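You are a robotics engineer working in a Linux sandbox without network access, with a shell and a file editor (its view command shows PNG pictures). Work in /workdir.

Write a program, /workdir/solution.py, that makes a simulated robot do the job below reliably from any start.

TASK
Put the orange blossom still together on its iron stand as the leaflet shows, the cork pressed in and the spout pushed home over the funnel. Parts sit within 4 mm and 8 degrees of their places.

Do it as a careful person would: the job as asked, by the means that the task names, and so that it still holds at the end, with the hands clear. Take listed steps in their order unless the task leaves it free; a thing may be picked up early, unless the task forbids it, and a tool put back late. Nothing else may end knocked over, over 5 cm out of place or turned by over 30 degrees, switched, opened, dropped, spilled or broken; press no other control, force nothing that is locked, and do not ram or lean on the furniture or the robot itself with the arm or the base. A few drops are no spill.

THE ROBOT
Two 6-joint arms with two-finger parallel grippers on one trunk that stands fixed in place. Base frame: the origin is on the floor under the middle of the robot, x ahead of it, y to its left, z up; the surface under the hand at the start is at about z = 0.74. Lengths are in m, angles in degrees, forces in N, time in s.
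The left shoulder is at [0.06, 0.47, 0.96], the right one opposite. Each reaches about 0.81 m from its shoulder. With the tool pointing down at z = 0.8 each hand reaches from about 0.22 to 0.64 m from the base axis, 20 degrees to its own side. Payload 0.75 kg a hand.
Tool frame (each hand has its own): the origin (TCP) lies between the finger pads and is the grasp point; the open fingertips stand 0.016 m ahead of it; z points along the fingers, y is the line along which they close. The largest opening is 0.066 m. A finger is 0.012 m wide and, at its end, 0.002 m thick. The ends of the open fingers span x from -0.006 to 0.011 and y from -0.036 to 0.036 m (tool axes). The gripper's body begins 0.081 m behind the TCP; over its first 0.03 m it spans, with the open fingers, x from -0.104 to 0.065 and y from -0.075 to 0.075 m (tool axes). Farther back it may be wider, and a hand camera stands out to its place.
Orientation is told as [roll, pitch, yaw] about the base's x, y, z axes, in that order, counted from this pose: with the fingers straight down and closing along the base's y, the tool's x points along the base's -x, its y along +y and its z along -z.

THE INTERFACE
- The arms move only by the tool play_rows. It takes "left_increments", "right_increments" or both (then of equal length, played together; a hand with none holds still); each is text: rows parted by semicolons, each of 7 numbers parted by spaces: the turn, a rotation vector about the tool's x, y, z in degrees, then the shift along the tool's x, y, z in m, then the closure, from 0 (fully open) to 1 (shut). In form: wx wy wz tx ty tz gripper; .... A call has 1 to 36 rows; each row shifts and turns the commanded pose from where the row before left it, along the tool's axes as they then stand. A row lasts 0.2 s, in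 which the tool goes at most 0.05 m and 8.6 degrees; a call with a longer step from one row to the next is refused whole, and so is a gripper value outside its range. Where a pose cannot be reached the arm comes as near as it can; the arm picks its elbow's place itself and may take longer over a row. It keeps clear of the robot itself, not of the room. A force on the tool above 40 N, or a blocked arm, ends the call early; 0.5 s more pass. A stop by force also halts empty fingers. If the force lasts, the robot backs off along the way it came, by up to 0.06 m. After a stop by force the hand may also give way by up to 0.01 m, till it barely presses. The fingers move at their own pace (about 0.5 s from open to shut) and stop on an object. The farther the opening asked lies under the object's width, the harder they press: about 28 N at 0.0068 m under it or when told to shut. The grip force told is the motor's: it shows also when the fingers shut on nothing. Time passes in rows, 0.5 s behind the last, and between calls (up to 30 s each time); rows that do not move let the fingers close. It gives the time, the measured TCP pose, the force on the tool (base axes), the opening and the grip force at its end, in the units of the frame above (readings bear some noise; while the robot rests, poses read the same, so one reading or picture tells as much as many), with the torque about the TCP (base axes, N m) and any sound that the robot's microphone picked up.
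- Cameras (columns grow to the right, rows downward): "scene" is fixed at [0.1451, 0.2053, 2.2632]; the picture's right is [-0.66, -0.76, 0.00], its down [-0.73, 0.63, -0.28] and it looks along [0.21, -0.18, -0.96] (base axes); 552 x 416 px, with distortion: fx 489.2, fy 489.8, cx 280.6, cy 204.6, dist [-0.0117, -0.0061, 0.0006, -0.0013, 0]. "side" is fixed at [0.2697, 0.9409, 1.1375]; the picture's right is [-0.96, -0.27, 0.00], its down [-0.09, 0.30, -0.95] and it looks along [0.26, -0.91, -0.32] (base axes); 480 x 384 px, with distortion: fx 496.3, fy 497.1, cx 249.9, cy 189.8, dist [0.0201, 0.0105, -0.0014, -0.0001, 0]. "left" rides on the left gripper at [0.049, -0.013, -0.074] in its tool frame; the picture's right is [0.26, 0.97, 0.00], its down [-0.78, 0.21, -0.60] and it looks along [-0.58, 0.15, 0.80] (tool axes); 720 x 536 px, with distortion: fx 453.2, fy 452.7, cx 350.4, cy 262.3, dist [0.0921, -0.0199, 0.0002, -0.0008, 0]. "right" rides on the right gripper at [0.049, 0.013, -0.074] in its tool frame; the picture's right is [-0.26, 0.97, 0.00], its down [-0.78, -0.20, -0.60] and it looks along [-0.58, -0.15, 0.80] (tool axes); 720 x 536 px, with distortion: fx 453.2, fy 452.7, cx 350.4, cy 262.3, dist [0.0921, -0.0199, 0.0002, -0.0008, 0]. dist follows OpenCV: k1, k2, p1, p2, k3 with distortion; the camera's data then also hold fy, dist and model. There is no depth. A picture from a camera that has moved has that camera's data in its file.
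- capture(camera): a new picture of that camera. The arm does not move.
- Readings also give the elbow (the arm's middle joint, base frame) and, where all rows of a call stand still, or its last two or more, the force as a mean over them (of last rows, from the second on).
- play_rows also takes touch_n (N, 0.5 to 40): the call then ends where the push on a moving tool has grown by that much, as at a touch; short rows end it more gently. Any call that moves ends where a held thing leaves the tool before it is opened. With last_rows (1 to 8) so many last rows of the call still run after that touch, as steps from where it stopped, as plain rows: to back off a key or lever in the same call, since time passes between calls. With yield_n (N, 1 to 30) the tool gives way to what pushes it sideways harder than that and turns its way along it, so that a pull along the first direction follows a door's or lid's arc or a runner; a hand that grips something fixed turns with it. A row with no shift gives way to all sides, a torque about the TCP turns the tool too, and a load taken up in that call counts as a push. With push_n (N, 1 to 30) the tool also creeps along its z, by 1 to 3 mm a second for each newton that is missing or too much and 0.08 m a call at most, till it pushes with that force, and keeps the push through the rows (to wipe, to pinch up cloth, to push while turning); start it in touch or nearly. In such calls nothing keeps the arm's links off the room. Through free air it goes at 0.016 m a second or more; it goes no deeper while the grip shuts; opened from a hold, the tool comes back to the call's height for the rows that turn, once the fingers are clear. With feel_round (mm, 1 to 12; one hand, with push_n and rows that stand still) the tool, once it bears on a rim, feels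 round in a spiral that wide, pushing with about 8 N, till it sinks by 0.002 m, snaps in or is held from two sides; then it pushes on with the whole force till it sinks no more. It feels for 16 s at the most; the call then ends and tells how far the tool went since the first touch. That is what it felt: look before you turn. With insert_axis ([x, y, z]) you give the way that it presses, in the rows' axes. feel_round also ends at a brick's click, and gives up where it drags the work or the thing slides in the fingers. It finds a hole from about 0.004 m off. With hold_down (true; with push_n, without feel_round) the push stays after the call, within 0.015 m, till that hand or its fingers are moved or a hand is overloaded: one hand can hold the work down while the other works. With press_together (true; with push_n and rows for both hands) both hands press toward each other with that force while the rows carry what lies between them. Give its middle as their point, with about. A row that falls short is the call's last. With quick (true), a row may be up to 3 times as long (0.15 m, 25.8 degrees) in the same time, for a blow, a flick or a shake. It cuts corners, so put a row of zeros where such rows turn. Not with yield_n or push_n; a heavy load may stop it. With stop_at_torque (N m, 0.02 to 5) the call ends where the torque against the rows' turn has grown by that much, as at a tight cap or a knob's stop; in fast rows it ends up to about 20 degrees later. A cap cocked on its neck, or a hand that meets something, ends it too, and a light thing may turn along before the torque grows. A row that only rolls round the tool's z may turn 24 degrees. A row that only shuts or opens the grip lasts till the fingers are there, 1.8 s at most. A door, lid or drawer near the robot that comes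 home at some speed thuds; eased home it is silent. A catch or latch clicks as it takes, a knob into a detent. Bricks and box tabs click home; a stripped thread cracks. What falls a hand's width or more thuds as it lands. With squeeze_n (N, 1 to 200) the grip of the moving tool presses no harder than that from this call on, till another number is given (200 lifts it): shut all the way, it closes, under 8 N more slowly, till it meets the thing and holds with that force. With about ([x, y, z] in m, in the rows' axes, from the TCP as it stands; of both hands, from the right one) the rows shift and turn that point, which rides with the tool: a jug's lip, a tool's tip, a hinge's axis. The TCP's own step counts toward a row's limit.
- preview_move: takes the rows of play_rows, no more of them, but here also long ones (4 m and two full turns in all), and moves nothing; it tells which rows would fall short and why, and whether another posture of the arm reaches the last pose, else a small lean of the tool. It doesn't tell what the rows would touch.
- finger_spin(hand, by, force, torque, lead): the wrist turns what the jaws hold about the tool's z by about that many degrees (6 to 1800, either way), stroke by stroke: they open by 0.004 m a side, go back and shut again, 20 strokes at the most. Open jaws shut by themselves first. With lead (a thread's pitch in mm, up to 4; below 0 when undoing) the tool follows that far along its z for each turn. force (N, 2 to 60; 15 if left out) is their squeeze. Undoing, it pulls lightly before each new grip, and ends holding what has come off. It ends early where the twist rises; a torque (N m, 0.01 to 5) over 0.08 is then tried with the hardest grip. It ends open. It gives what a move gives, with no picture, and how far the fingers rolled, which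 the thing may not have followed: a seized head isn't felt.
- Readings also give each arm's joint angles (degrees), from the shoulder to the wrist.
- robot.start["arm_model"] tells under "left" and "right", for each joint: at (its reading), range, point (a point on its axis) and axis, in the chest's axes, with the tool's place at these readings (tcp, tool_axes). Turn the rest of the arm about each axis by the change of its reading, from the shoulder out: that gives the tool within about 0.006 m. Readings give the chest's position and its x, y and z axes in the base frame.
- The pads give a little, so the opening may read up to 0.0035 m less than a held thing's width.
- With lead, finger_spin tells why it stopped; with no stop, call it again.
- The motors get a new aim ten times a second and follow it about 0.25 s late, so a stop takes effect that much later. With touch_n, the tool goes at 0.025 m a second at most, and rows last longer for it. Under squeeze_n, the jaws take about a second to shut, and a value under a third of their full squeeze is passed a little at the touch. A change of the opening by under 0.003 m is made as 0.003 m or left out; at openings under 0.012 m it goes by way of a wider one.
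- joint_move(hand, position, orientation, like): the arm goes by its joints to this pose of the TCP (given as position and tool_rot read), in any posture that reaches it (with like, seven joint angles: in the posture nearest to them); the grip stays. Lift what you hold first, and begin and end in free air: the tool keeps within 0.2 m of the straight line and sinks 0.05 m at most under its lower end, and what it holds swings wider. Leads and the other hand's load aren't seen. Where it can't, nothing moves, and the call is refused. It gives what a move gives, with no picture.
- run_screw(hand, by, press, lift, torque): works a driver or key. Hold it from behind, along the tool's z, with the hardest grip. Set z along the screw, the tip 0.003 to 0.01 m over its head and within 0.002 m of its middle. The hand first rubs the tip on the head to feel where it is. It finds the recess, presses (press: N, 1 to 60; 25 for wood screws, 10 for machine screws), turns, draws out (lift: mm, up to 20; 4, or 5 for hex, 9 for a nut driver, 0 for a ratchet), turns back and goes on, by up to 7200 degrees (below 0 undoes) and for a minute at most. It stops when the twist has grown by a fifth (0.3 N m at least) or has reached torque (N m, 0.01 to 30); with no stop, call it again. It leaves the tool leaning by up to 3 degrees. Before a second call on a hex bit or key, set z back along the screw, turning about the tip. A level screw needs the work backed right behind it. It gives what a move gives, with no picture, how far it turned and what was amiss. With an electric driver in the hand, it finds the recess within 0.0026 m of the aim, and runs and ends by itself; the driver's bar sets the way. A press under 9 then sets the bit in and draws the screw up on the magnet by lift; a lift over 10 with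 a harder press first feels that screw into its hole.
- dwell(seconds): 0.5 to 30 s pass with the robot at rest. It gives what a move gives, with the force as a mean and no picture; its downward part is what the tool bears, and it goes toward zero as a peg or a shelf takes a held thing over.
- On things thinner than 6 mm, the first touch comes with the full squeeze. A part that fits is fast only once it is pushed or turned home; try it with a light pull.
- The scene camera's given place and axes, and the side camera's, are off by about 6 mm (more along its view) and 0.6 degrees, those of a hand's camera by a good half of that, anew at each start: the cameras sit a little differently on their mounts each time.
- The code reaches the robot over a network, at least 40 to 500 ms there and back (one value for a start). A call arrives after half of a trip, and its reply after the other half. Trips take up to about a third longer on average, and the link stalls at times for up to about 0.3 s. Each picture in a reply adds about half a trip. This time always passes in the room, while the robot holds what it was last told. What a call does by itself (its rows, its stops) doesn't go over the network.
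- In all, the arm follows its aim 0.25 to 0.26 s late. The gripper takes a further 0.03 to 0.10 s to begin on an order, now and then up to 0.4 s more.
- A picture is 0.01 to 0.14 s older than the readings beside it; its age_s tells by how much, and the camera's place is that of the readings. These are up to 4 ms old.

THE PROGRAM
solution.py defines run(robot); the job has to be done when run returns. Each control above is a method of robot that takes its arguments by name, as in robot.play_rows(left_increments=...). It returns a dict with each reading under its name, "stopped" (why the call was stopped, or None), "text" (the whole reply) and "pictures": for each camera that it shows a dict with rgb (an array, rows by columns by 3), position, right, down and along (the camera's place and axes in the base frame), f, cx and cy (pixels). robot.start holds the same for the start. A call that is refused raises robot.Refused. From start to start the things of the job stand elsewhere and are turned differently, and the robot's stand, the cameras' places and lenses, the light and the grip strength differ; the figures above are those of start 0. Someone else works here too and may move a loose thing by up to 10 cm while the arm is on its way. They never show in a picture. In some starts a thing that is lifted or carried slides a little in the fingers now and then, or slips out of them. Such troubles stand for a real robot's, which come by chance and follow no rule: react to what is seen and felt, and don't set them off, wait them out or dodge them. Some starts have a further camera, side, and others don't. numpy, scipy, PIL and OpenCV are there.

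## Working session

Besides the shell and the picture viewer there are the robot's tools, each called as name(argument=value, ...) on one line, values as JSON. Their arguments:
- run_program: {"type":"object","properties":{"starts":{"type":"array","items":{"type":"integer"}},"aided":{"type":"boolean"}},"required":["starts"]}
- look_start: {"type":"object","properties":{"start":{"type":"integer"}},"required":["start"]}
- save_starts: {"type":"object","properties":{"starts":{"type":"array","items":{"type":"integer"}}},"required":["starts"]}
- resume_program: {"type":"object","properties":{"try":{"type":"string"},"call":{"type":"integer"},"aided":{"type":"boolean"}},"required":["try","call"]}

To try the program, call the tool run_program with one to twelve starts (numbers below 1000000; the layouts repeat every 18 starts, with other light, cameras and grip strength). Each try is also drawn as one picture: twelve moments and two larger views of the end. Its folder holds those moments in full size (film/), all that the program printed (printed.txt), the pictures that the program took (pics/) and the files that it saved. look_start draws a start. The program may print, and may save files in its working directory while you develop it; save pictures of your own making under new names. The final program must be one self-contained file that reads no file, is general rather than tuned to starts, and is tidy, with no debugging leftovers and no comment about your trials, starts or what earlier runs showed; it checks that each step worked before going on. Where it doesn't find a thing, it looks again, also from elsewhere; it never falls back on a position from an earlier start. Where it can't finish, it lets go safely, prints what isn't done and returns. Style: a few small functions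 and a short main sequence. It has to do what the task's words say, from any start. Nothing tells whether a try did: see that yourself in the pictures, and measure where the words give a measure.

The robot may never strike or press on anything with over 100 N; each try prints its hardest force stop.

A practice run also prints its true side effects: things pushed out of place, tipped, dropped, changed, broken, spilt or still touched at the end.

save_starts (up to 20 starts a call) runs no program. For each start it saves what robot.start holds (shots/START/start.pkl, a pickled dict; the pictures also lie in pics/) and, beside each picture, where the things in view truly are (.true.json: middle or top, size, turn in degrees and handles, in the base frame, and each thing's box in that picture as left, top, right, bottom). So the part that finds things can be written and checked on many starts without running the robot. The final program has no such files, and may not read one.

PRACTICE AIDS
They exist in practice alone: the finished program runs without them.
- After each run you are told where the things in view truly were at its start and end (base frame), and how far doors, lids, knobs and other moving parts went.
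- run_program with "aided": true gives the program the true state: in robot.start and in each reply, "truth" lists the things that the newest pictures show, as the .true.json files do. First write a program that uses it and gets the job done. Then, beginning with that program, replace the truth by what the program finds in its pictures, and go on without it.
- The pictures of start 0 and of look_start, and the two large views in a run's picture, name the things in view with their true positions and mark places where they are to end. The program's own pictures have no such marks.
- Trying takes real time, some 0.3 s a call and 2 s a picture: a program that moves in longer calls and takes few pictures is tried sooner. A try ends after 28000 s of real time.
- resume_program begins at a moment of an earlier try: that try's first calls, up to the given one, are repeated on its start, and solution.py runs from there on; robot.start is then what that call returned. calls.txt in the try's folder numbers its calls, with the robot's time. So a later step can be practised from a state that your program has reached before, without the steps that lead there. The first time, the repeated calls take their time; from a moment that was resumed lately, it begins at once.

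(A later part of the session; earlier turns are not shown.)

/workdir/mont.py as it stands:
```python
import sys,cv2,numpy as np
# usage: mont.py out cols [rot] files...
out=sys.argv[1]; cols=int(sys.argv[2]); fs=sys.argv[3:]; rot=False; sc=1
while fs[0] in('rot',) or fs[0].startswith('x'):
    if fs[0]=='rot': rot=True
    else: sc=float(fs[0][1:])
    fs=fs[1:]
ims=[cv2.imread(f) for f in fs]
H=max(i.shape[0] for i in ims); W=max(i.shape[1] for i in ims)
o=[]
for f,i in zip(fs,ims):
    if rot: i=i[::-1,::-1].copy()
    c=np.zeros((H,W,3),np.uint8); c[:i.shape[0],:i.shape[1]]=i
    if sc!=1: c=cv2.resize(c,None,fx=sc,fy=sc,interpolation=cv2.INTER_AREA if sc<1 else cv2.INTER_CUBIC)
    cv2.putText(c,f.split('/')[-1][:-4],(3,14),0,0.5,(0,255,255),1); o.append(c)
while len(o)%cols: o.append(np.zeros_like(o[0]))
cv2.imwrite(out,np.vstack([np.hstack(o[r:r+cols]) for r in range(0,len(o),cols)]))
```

run_program(starts=[8], aided=true)

```text
start 8: the program ran to its end; ended at 109 s after 101 calls; force stops 0; side effects: none; picture: runs/005_start8/film.png
truly, at the start (base frame, m): iron stand middle [0.62, -0.06, 0.748], turned 101.0 degrees; copper boiler middle [0.44, 0.44, 0.79], turned 10.0 degrees; blossom pan middle [0.638, 0.425, 0.776], turned -91.0 degrees; sieve disc middle [0.399, 0.219, 0.755], turned -169.0 degrees; cork ring middle [0.604, 0.239, 0.745], turned 162.0 degrees; copper cooler middle [0.66, -0.339, 0.792], turned 170.0 degrees; copper lid middle [0.406, -0.491, 0.765], turned 173.0 degrees; blossom water bottle middle [0.492, -0.261, 0.792], turned -117.0 degrees; tin funnel middle [0.472, -0.019, 0.763], turned 32.0 degrees; spout pipe middle [0.408, 0.084, 0.748], turned -76.0 degrees; cork stopper middle [0.362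, -0.262, 0.753], turned -86.0 degrees; stopper block middle [0.385, -0.15, 0.749], turned -90.0 degrees; funnel block middle [0.395, -0.065, 0.751], turned -90.0 degrees
truly, at the end (base frame, m): iron stand middle [0.62, -0.06, 0.748], turned 101.0 degrees; copper boiler middle [0.44, 0.44, 0.79], turned 10.0 degrees; blossom pan middle [0.638, 0.425, 0.776], turned -91.0 degrees; sieve disc middle [0.399, 0.219, 0.755], turned -169.0 degrees; cork ring middle [0.604, 0.239, 0.745], turned 162.0 degrees; copper cooler middle [0.66, -0.339, 0.792], turned 170.0 degrees; copper lid middle [0.406, -0.491, 0.765], turned 173.0 degrees; blossom water bottle middle [0.492, -0.261, 0.792], turned -117.0 degrees; tin funnel middle [0.472, -0.019, 0.763], turned 32.0 degrees; spout pipe middle [0.408, 0.084, 0.748], turned -76.0 degrees; cork stopper middle [0.362, -0.262, 0.753], turned -86.0 degrees; funnel block middle [0.395, -0.065, 0.751], turned -90.0 degrees; stopper block middle [0.385, -0.15, 0.749], turned -90.0 degrees; leaflet middle [0.873, 0.006, 0.873], turned -88.0 degrees
.2 -0.8] stop None t 85.2 []
right cmd [ 0.4567 -0.2618  0.9183] [ 0.  10.  25.8] got [ 0.4565 -0.2591  0.9379] [0.6, 11.1, 26.1] F [6.3 3.7 1.4] stop None t 85.9 []
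right cmd [ 0.4567 -0.2618  0.93  ] [ 0.  10.  25.8] got [ 0.4549 -0.2607  0.9419] [0.6, 11.8, 26.0] F [-0.4 -0.7 -3.1] stop None t 86.8 []
right cmd [ 0.3976 -0.2932  0.93  ] [  0.  -40.   25.8] got [ 0.3997 -0.2922  0.9539] [0.8, -38.7, 25.0] F [ 4.6  2.6 -0.4] stop None t 88.7 []
right cmd [ 0.3976 -0.2932  0.8412] [  0.  -40.   25.8] got [ 0.4009 -0.2928  0.8858] [1.1, -40.7, 25.4] F [0.5 1.1 2.7] stop None t 90.2 []
skip cooler 0.6359096245447614 None
right cmd [ 0.3976 -0.2932  0.93  ] [  0.  -40.   25.8] got [ 0.396  -0.2955  0.9555] [0.7, -38.8, 25.3] F [ 0.4 -0.3 -3.1] stop None t 91.6 []
right cmd [ 0.5281 -0.3491  0.93  ] [  0.  -30.   12.3] got [ 0.5248 -0.3483  0.9679] [1.3, -29.9, 12.1] F [-5.2 -1.5 -1.5] stop None t 92.9 []
right cmd [ 0.5281 -0.3491  0.8839] [  0.  -30.   12.3] got [ 0.5294 -0.3477  0.9269] [1.5, -30.2, 11.8] F [ 0.7 -0.7  2.9] stop None t 93.9 []
right cmd [ 0.5281 -0.3491  0.93  ] [  0.  -30.   12.3] got [ 0.526  -0.3488  0.9479] [1.2, -27.8, 12.0] F [ 0.   0.7 -3.8] stop None t 94.9 []
right cmd [ 0.5832 -0.277   0.9438] [ 13.1  -7.4 -48.5] got [ 0.583  -0.2795  0.9809] [13.4, -6.9, -48.2] F [-8.6 -3.  -3. ] stop None t 97.1 []
right cmd [ 0.5832 -0.277   0.9438] [ 13.1  -7.4 -48.5] got [ 0.583  -0.279   0.9816] [13.4, -6.8, -48.3] F [-7.9 -4.8 -3.2] stop None t 97.8 []
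right cmd [ 0.5832 -0.277   0.9438] [ 13.1  -7.4 -48.5] got [ 0.5831 -0.2789  0.9817] [13.4, -6.9, -48.3] F [-8.1 -3.4 -1.9] stop None t 98.7 []
right cmd [ 0.5895 -0.4211  0.9372] [-14.1  -5.1  82.9] got [ 0.5914 -0.4186  0.9553] [-11.8, -5.6, 82.8] F [10.4  0.7  0.5] stop None t 102.7 []
right cmd [ 0.5895 -0.4211  0.9372] [-14.1  -5.1  82.9] got [ 0.5911 -0.4188  0.9553] [-11.8, -5.6, 82.9] F [10.4  1.2  0.9] stop None t 103.4 []
right cmd [ 0.5895 -0.4211  0.9372] [-14.1  -5.1  82.9] got [ 0.591  -0.4188  0.9554] [-11.8, -5.6, 82.9] F [8.4 2.8 0.7] stop None t 104.3 []
right cmd [ 0.5192 -0.1034  0.93  ] [ 0.  -5.  36.2] got [ 0.5186 -0.1052  0.9694] [0.5, -5.1, 36.3] F [-4.3 -3.5 -1.2] stop None t 106.7 []
right cmd [ 0.5192 -0.1034  0.9283] [ 0.  -5.  36.2] got [ 0.5187 -0.1047  0.9686] [0.5, -5.1, 36.3] F [ 1.1 -0.2  2.3] stop None t 107.5 []
right cmd [ 0.511  -0.1187  0.8346] [  0.  -30.   36.2] got [ 0.5081 -0.1165  0.8558] [0.5, -27.5, 36.2] F [ 5.8  5.3 -1.5] stop None t 109.0 []
```

```bash
cd /workdir; cat runs/005_start8/printed.txt | cut -c1-150 | head -70; F=($(ls runs/005_start8/pics/*.png | grep -v 000_)); echo ${#F[@]}; python3 mont.py v/a.png 2 rot ${F[@]:0:4}; python3 mont.py v/b.png 2 rot ${F[@]:4:4};  python3 mont.py v/c.png 2 rot ${F[@]:8:6}; python3 mont.py v/d.png 2 rot ${F[@]:14:6}; python3 mont.py v/e.png 2 rot ${F[@]:20:6}
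```

```text
<class 'list'> [{'name': 'iron stand', 'centre': [0.62, -0.06, 0.748], 'size': [0.26, 0.127, 0.017], 'yaw': 101.0, 'tilt': 0, 'foot_top_z': [0.74, 0.7
right cmd [ 0.3  -0.45  1.08] [0. 0. 0.] got [ 0.3025 -0.4494  1.0786] [0.3, 0.3, 0.1] F [4.4 0.7 1.9] stop None t 1.9 []
left cmd [0.3367 0.1097 1.0404] [ 0.7  0.5 -0.1] got [0.3368 0.1099 1.0403] [0.7, 0.4, -0.1] F [ 0.8 -1.   1.6] stop None t 2.6 []
left cmd [0.4059 0.4234 0.9674] [-0.  15.  -4.5] got [0.4073 0.4212 0.9705] [-1.1, 14.0, -4.9] F [-1.1  0.8  0.7] stop None t 5.0 []
left cmd [0.4059 0.4234 0.9674] [-0.  15.  -4.5] got [0.4071 0.4224 0.97  ] [-1.1, 14.2, -4.8] F [-0.8 -0.2  1.5] stop None t 5.8 []
left cmd [0.4059 0.4234 0.9674] [-0.  15.  -4.5] got [0.407  0.4225 0.9699] [-1.1, 14.2, -4.8] F [-0.3 -1.3  1.5] stop None t 6.6 []
left cmd [0.2999 0.4318 0.93  ] [  0.  -25.   -4.5] got [0.3016 0.4311 0.9297] [-1.1, -24.3, -4.0] F [4.3 0.1 0.5] stop None t 8.4 []
left cmd [0.2999 0.4318 0.9049] [  0.  -25.   -4.5] got [0.3011 0.4291 0.9086] [-1.0, -25.8, -4.0] F [0.8 0.6 3.4] stop None t 9.1 []
skip pan 0.6274140440555923 None
left cmd [0.2999 0.4318 0.93  ] [  0.  -25.   -4.5] got [0.296  0.4307 0.9233] [-0.7, -24.3, -4.3] F [ 0.9 -0.7 -4.6] stop None t 10.1 []
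left cmd [0.5378 0.4637 0.93  ] [ -0.  -20.  -29.5] got [0.5329 0.4595 0.9292] [-0.7, -20.5, -29.0] F [-5.7 -0.7 -0.8] stop None t 12.1 []
left cmd [0.5378 0.4637 0.8827] [ -0.  -20.  -29.5] got [0.5393 0.4603 0.8893] [-0.6, -20.7, -29.3] F [ 1.6 -0.6  2.4] stop None t 13.0 []
left cmd [0.5378 0.4637 0.93  ] [ -0.  -20.  -29.5] got [0.5332 0.4598 0.9122] [-2.0, -18.9, -28.8] F [-1.7  0.  -3.6] stop None t 14.1 []
left cmd [0.5589 0.2399 0.93  ] [ -0.  10. -23.] got [0.5572 0.2424 0.9312] [-0.7, 9.8, -23.5] F [-7.3  2.8 -0.8] stop None t 15.9 []
left cmd [0.5589 0.2399 0.9   ] [ -0.  10. -23.] got [0.555  0.2417 0.8855] [-0.6, 11.3, -23.3] F [12.  -5.7 -0.2] stop None t 16.7 []
left cmd [0.5589 0.2399 0.93  ] [ -0.  10. -23.] got [0.5569 0.2412 0.9288] [-0.6, 10.0, -23.4] F [-5.9  2.6 -0.7] stop None t 17.6 []
left cmd [0.5074 0.2658 0.93  ] [  0. -25. -23.] got [0.507  0.2675 0.92  ] [-0.7, -23.8, -23.1] F [ 6.  -2.7 -0.5] stop None t 19.2 []
left cmd [0.5074 0.2658 0.8301] [  0. -25. -23.] got [0.5092 0.2664 0.8397] [-0.7, -26.2, -23.0] F [ 1.1 -0.5  2.7] stop None t 20.4 []
left cmd [0.5074 0.2658 0.93  ] [  0. -25. -23.] got [0.5034 0.2687 0.9161] [-0.8, -23.9, -23.0] F [-0.8  1.1 -2. ] stop None t 21.6 []
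left cmd [0.379  0.2205 0.93  ] [  0.   15.  -36.5] got [0.3784 0.2261 0.933 ] [0.0, 13.8, -36.3] F [-5.2  4.1 -1.4] stop None t 23.4 []
left cmd [0.379  0.2205 0.8647] [  0.   15.  -36.5] got [0.3809 0.2215 0.8718] [-0.1, 13.6, -36.5] F [ 1.3 -0.4  1.6] stop None t 24.4 []
left cmd [0.379  0.2205 0.93  ] [  0.   15.  -36.5] got [0.3771 0.224  0.9169] [-0.1, 15.9, -36.6] F [-0.1  0.6 -3.5] stop None t 25.4 []
left cmd [0.3571 0.279  0.93  ] [  0.  -30.  -61.5] got [0.3561 0.2796 0.9269] [-0.5, -30.0, -61.9] F [ 4.7 -2.4  0.1] stop None t 27.4 []
left cmd [0.3571 0.279  0.8101] [  0.  -30.  -61.5] got [0.3592 0.2775 0.8178] [0.8, -31.6, -62.8] F [ 0.8 -1.4  1.2] stop None t 28.6 []
left cmd [0.3571 0.279  0.93  ] [  0.  -30.  -61.5] got [0.3515 0.2849 0.92  ] [-1.0, -30.1, -61.1] F [-0.5  0.2 -3.1] stop None t 29.8 []
left cmd [0.4008 0.0852 0.93  ] [ -0.  15. -48.] got [0.4004 0.0892 0.9329] [-0.2, 14.1, -48.2] F [-6.6  7.  -2.2] stop None t 31.6 []
left cmd [0.4008 0.0852 0.8094] [ -0.  15. -48.] got [0.4027 0.0861 0.8163] [0.0, 13.8, -48.2] F [ 1.3 -3.6  2.2] stop None t 33.1 []
left cmd [0.4008 0.0852 0.93  ] [ -0.  15. -48.] got [0.4    0.0895 0.9104] [0.0, 16.5, -48.2] F [-2.   1.4 -3. ] stop None t 34.6 []
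left cmd [0.3636 0.1112 0.93  ] [ -0. -25. -38.] got [0.3631 0.1139 0.9218] [0.4, -24.2, -38.2] F [ 4.3 -5.  -0.5] stop None t 36.4 []
left cmd [0.3636 0.1112 0.7973] [ -0. -25. -38.] got [0.3665 0.1095 0.8052] [0.0, -26.2, -38.0] F [ 1.5 -1.5  1.1] stop None t 37.7 []
left cmd [0.3636 0.1112 0.93  ] [ -0. -25. -38.] got [0.3615 0.1179 0.9173] [0.6, -24.1, -38.5] F [-0.9  0.3 -3.4] stop None t 39.2 []
left cmd [0.3761 0.0814 0.93  ] [-8.7 -5.  12.4] got [0.3735 0.0859 0.9331] [-9.1, -5.8, 11.7] F [-5.4  5.7 -1.6] stop None t 41.1 []
left cmd [0.3761 0.0814 0.8121] [-8.7 -5.  12.4] got [0.3781 0.0813 0.8209] [-9.6, -5.7, 12.2] F [ 0.7 -1.6  1.6] stop None t 42.3 []
left cmd [0.3761 0.0814 0.93  ] [-8.7 -5.  12.4] got [0.3742 0.088  0.9131] [-7.4, -4.8, 12.4] F [-1.7  1.  -3.7] stop None t 43.6 []
left cmd [0.403 0.119 0.93 ] [   8.7   -5.  -108.3] got [0.403  0.1207 0.919 ] [8.1, -4.8, -108.3] F [ 4.9 -5.6 -1. ] stop None t 47.1 []
left cmd [0.403  0.119  0.8104] [   8.7   -5.  -108.3] got [0.4054 0.1181 0.8192] [9.8, -5.6, -108.6] F [ 0.7 -1.4  2.8] stop None t 48.3 []
skip funnel 0.6173040887751088 None
left cmd [0.403 0.119 0.93 ] [   8.7   -5.  -108.3] got [0.4001 0.1232 0.9126] [7.6, -4.7, -108.5] F [-1.6  0.1 -2.1] stop None t 49.5 []
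left cmd [0.4226 0.0288 0.93  ] [  0.  -35.  -49.9] got [0.423  0.0322 0.9391] [-0.1, -36.0, -50.5] F [ 1.8 -1.1  3.2] stop None t 51.7 []
left cmd [0.4226 0.0288 0.8071] [  0.  -35.  -49.9] got [0.4249 0.0287 0.8175] [0.0, -36.1, -50.2] F [ 2.  -2.6  1.4] stop None t 53.1 []
skip stand 0.6331344682735051 None
left cmd [0.4226 0.0288 1.    ] [  0.  -35.  -49.9] got [0.421  0.0329 0.9817] [0.1, -33.7, -49.8] F [-0.1  0.1 -3.9] stop None t 54.7 []
left cmd [0.3  0.35 1.08] [0. 0. 0.] got [0.3011 0.352  1.0741] [-0.9, -0.6, -0.6] F [ 3.9 -2.6  2.8] stop None t 57.1 []
right cmd [ 0.3  -0.45  1.08] [0. 0. 0.] got [ 0.2986 -0.4499  1.0793] [0.5, 0.3, 0.1] F [0.1 0.1 0.2] stop None t 57.8 []
right cmd [ 0.3859 -0.4752  0.93  ] [-0.  15.  -3.5] got [ 0.3818 -0.4698  0.9322] [0.7, 15.1, -3.3] F [-5.1  0.6 -0.2] stop None t 59.4 []
right cmd [ 0.3859 -0.4752  0.8936] [-0.  15.  -3.5] got [ 0.3876 -0.4701  0.8985] [0.7, 14.4, -3.4] F [ 1.  -0.3  2.2] stop None t 60.2 []
right cmd [ 0.3859 -0.4752  0.93  ] [-0.  15.  -3.5] got [ 0.3829 -0.4709  0.9176] [0.6, 16.6, -3.4] F [ 0.2  0.1 -3.4] stop None t 61.0 []
right cmd [ 0.3146 -0.4733  0.93  ] [  0.  -33.   -3.5] got [ 0.3156 -0.4721  0.928 ] [1.1, -32.1, -4.2] F [ 4.9 -0.4  0.4] stop None t 63.0 []
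right cmd [ 0.3146 -0.4733  0.8259] [  0.  -33.   -3.5] got [ 0.3182 -0.4709  0.8584] [1.1, -33.6, -4.4] F [0.9 2.  1.8] stop None t 64.3 []
right cmd [ 0.3146 -0.4733  0.93  ] [  0.  -33.   -3.5] got [ 0.3126 -0.4703  0.9506] [0.9, -31.9, -3.7] F [ 1.5  1.1 -3.7] stop None t 65.7 []
right cmd [ 0.3534 -0.2637  0.93  ] [ 0.   5.  34.6] got [ 0.353  -0.2658  0.9602] [0.3, 4.4, 34.4] F [-3.  -3.6 -1.1] stop None t 67.7 []
right cmd [ 0.3534 -0.2637  0.7939] [ 0.   5.  34.6] got [ 0.357  -0.2602  0.8306] [0.4, 4.2, 34.6] F [1.5 1.3 2.2] stop None t 69.0 []
right cmd [ 0.3534 -0.2637  0.93  ] [ 0.   5.  34.6] got [ 0.3527 -0.2614  0.949 ] [0.4, 6.4, 34.8] F [ 0.6  0.4 -3. ] stop None t 70.5 []
right cmd [ 0.3277 -0.28    0.93  ] [  0.  -30.   34.6] got [ 0.33   -0.2783  0.9568] [0.5, -29.0, 34.3] F [ 5.2  2.3 -0.5] stop None t 72.0 []
right cmd [ 0.3277 -0.28    0.7871] [  0.  -30.   34.6] got [ 0.3312 -0.2761  0.8227] [0.7, -31.0, 34.3] F [0.3 0.  2.2] stop None t 73.4 []
right cmd [ 0.3277 -0.28    0.93  ] [  0.  -30.   34.6] got [ 0.3258 -0.2806  0.9512] [0.7, -29.1, 34.3] F [-0.7  1.1 -3.4] stop None t 74.9 []
right cmd [ 0.3763 -0.152   0.93  ] [-0.  10.  44.6] got [ 0.3769 -0.1549  0.9607] [0.2, 9.2, 44.4] F [-4.9 -4.9 -1.3] stop None t 76.6 []
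right cmd [ 0.3763 -0.152   0.7998] [-0.  10.  44.6] got [ 0.3791 -0.1511  0.8373] [0.3, 9.0, 44.6] F [0.7 0.7 1.5] stop None t 78.0 []
right cmd [ 0.3763 -0.152   0.93  ] [-0.  10.  44.6] got [ 0.3767 -0.1538  0.9448] [0.3, 11.6, 44.6] F [-0.8 -0.2 -3.2] stop None t 79.4 []
right cmd [ 0.3838 -0.0712  0.93  ] [ 0.   5.  50.4] got [ 0.3845 -0.0724  0.9635] [0.3, 4.6, 50.3] F [-6.2 -7.6 -2.6] stop None t 80.6 []
right cmd [ 0.3838 -0.0712  0.801 ] [ 0.   5.  50.4] got [ 0.386  -0.0682  0.8402] [0.2, 4.2, 50.3] F [1.8 0.6 1.8] stop None t 82.0 []
right cmd [ 0.3838 -0.0712  0.93  ] [ 0.   5.  50.4] got [ 0.384  -0.0712  0.9398] [0.2, 7.0, 50.3] F [ 0.  -0.8 -3.1] stop None t 83.4 []
right cmd [ 0.4567 -0.2618  0.93  ] [ 0.  10.  25.8] got [ 0.4578 -0.258   0.9453] [0.6, 11.1, 26.2] F [ 8.4  4.2 -0.8] stop None t 85.2 []
right cmd [ 0.4567 -0.2618  0.9183] [ 0.  10.  25.8] got [ 0.4565 -0.2591  0.9379] [0.6, 11.1, 26.1] F [6.3 3.7 1.4] stop None t 85.9 []
right cmd [ 0.4567 -0.2618  0.93  ] [ 0.  10.  25.8] got [ 0.4549 -0.2607  0.9419] [0.6, 11.8, 26.0] F [-0.4 -0.7 -3.1] stop None t 86.8 []
right cmd [ 0.3976 -0.2932  0.93  ] [  0.  -40.   25.8] got [ 0.3997 -0.2922  0.9539] [0.8, -38.7, 25.0] F [ 4.6  2.6 -0.4] stop None t 88.7 []
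right cmd [ 0.3976 -0.2932  0.8412] [  0.  -40.   25.8] got [ 0.4009 -0.2928  0.8858] [1.1, -40.7, 25.4] F [0.5 1.1 2.7] stop None t 90.2 []
skip cooler 0.6359096245447614 None
right cmd [ 0.3976 -0.2932  0.93  ] [  0.  -40.   25.8] got [ 0.396  -0.2955  0.9555] [0.7, -38.8, 25.3] F [ 0.4 -0.3 -3.1] stop None t 91.6 []
right cmd [ 0.5281 -0.3491  0.93  ] [  0.  -30.   12.3] got [ 0.5248 -0.3483  0.9679] [1.3, -29.9, 12.1] F [-5.2 -1.5 -1.5] stop None t 92.9 []
25
```

View /workdir/v/a.png

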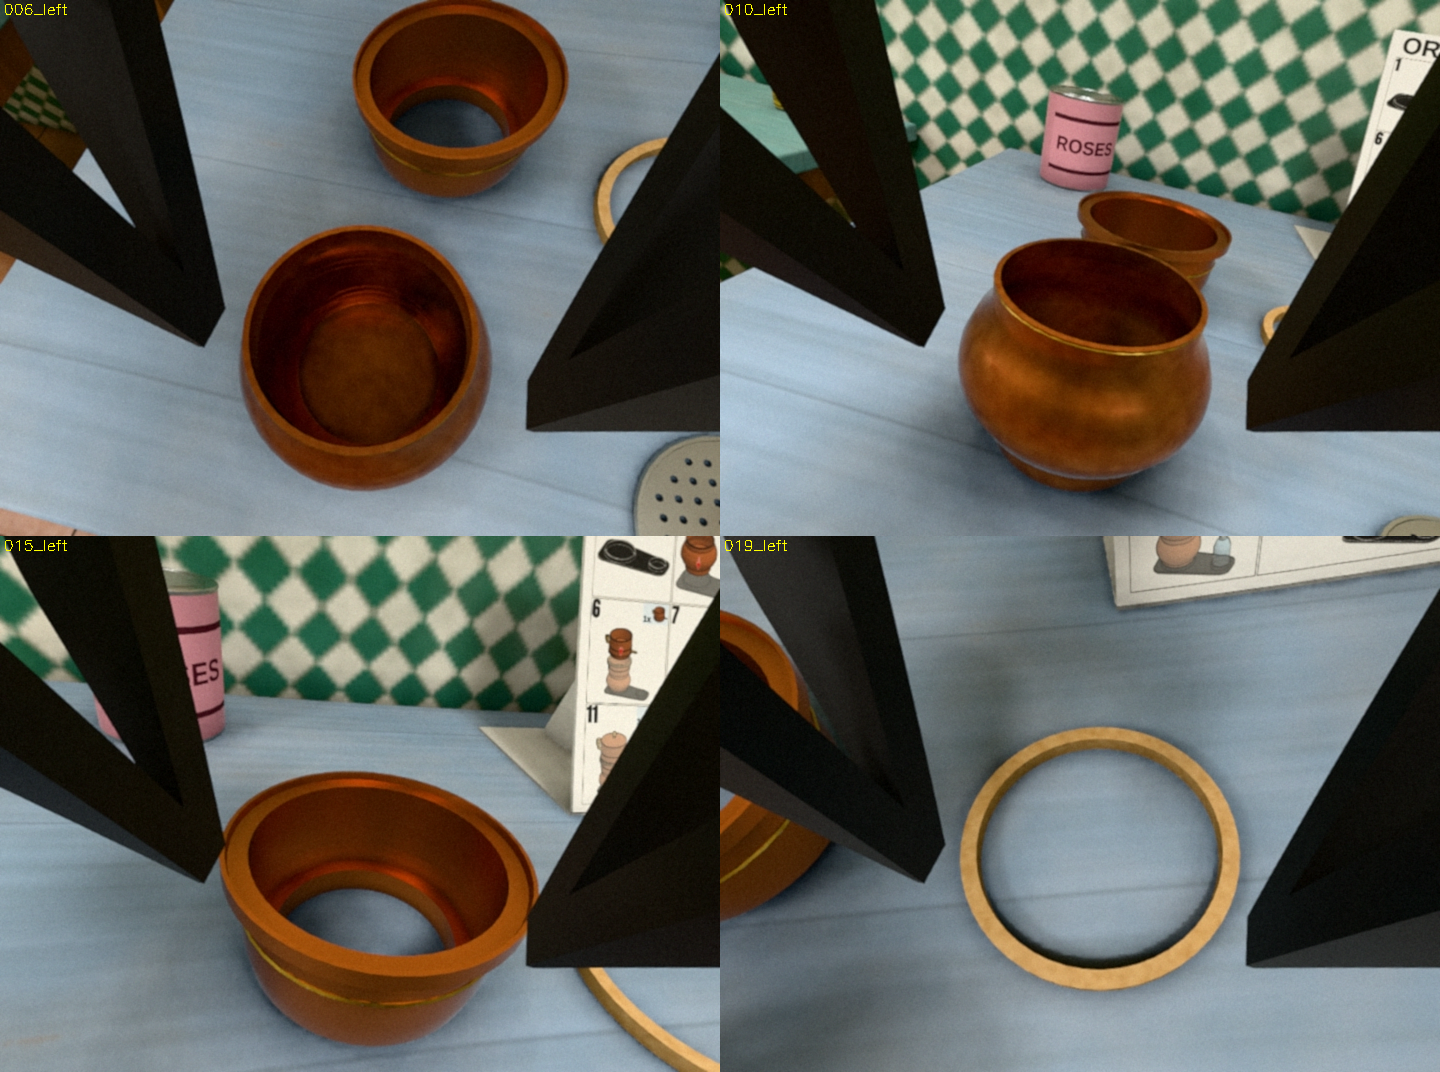

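```bash
cd /workdir; python3 - <<'E'
import pickle
log=pickle.load(open('runs/005_start8/log.pkl','rb'))
for n,name,d,c in log:
    if name=='lid': print(d['text']); print([k for k in d]); print()
E
```

```text
clock: 60.2
left_position: [0.3, 0.3536, 1.0739]
left_tool_rot: [-0.9, -0.3, -0.4]
left_contact_force: [3.1, -1.7, 1.6]
left_torque: [0.01, -0.17, 0.01]
left_finger_gap: 0.0659
left_gripper_force: 0.1
left_joint angles: [25.4, -17.8, 0.0, 106.0, 0.7, 91.3, 24.9]
left_elbow: [0.028, 0.485, 1.2643]
right_position: [0.3876, -0.4701, 0.8985]
right_tool_rot: [0.7, 14.4, -3.4]
right_contact_force: [1.0, -0.3, 2.2]
right_torque: [0.01, 0.15, 0.01]
right_finger_gap: 0.0659
right_gripper_force: 0.0
right_joint angles: [-0.8, 11.4, 0.0, 108.7, 1.4, 74.3, 2.1]
right_elbow: [0.178, -0.472, 1.242]
right joints allow a turn about the tool's z of: [170.0, -170.0]
chest position: [0.0001, 0.0002, 0.96]
chest axes: [[1.0, 0.0, 0.0], [0.0, 1.0, 0.0], [0.0, 0.0, 1.0]]
['stopped', 'text', 'clock', 'left_position', 'left_tool_rot', 'left_contact_force', 'left_torque', 'left_finger_gap', 'left_gripper_force', 'left_joint angles', 'left_elbow', 'right_position', 'right_tool_rot', 'right_contact_force', 'right_torque', 'right_finger_gap', 'right_gripper_force', 'right_joint angles', 'right_elbow', "right joints allow a turn about the tool's z of", 'chest position', 'chest axes', 'truth', 'pictures']

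clock: 64.3
left_position: [0.2993, 0.3539, 1.0738]
left_tool_rot: [-0.8, -0.2, -0.4]
left_contact_force: [3.2, -1.4, 0.6]
left_torque: [-0.06, -0.1, 0.02]
left_finger_gap: 0.0659
left_gripper_force: 0.1
left_joint angles: [25.4, -17.9, 0.0, 106.1, 0.7, 91.4, 24.9]
left_elbow: [0.028, 0.485, 1.2643]
right_position: [0.3182, -0.4709, 0.8584]
right_tool_rot: [1.1, -33.6, -4.4]
right_contact_force: [0.9, 2.0, 1.8]
right_torque: [-0.1, 0.18, -0.06]
right_finger_gap: 0.0659
right_gripper_force: 0.0
right_joint angles: [1.3, -17.4, 0.0, 160.4, -29.7, 4.1, 34.3]
right_elbow: [0.0269, -0.4709, 1.264]
right hand out of reach, approached as far as the arm can: row 3 (row 3: the arm can't take that pose from this posture; short by 0.028 m and 0.0 degrees)
right joints allow a turn about the tool's z of: [140.0, -160.0]
chest position: [0.0001, 0.0002, 0.96]
chest axes: [[1.0, 0.0, 0.0], [0.0, 1.0, 0.0], [0.0, 0.0, 1.0]]
['stopped', 'text', 'clock', 'left_position', 'left_tool_rot', 'left_contact_force', 'left_torque', 'left_finger_gap', 'left_gripper_force', 'left_joint angles', 'left_elbow', 'right_position', 'right_tool_rot', 'right_contact_force', 'right_torque', 'right_finger_gap', 'right_gripper_force', 'right_joint angles', 'right_elbow', 'right hand out of reach, approached as far as the arm can', "right joints allow a turn about the tool's z of", 'chest position', 'chest axes', 'truth', 'pictures']
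```

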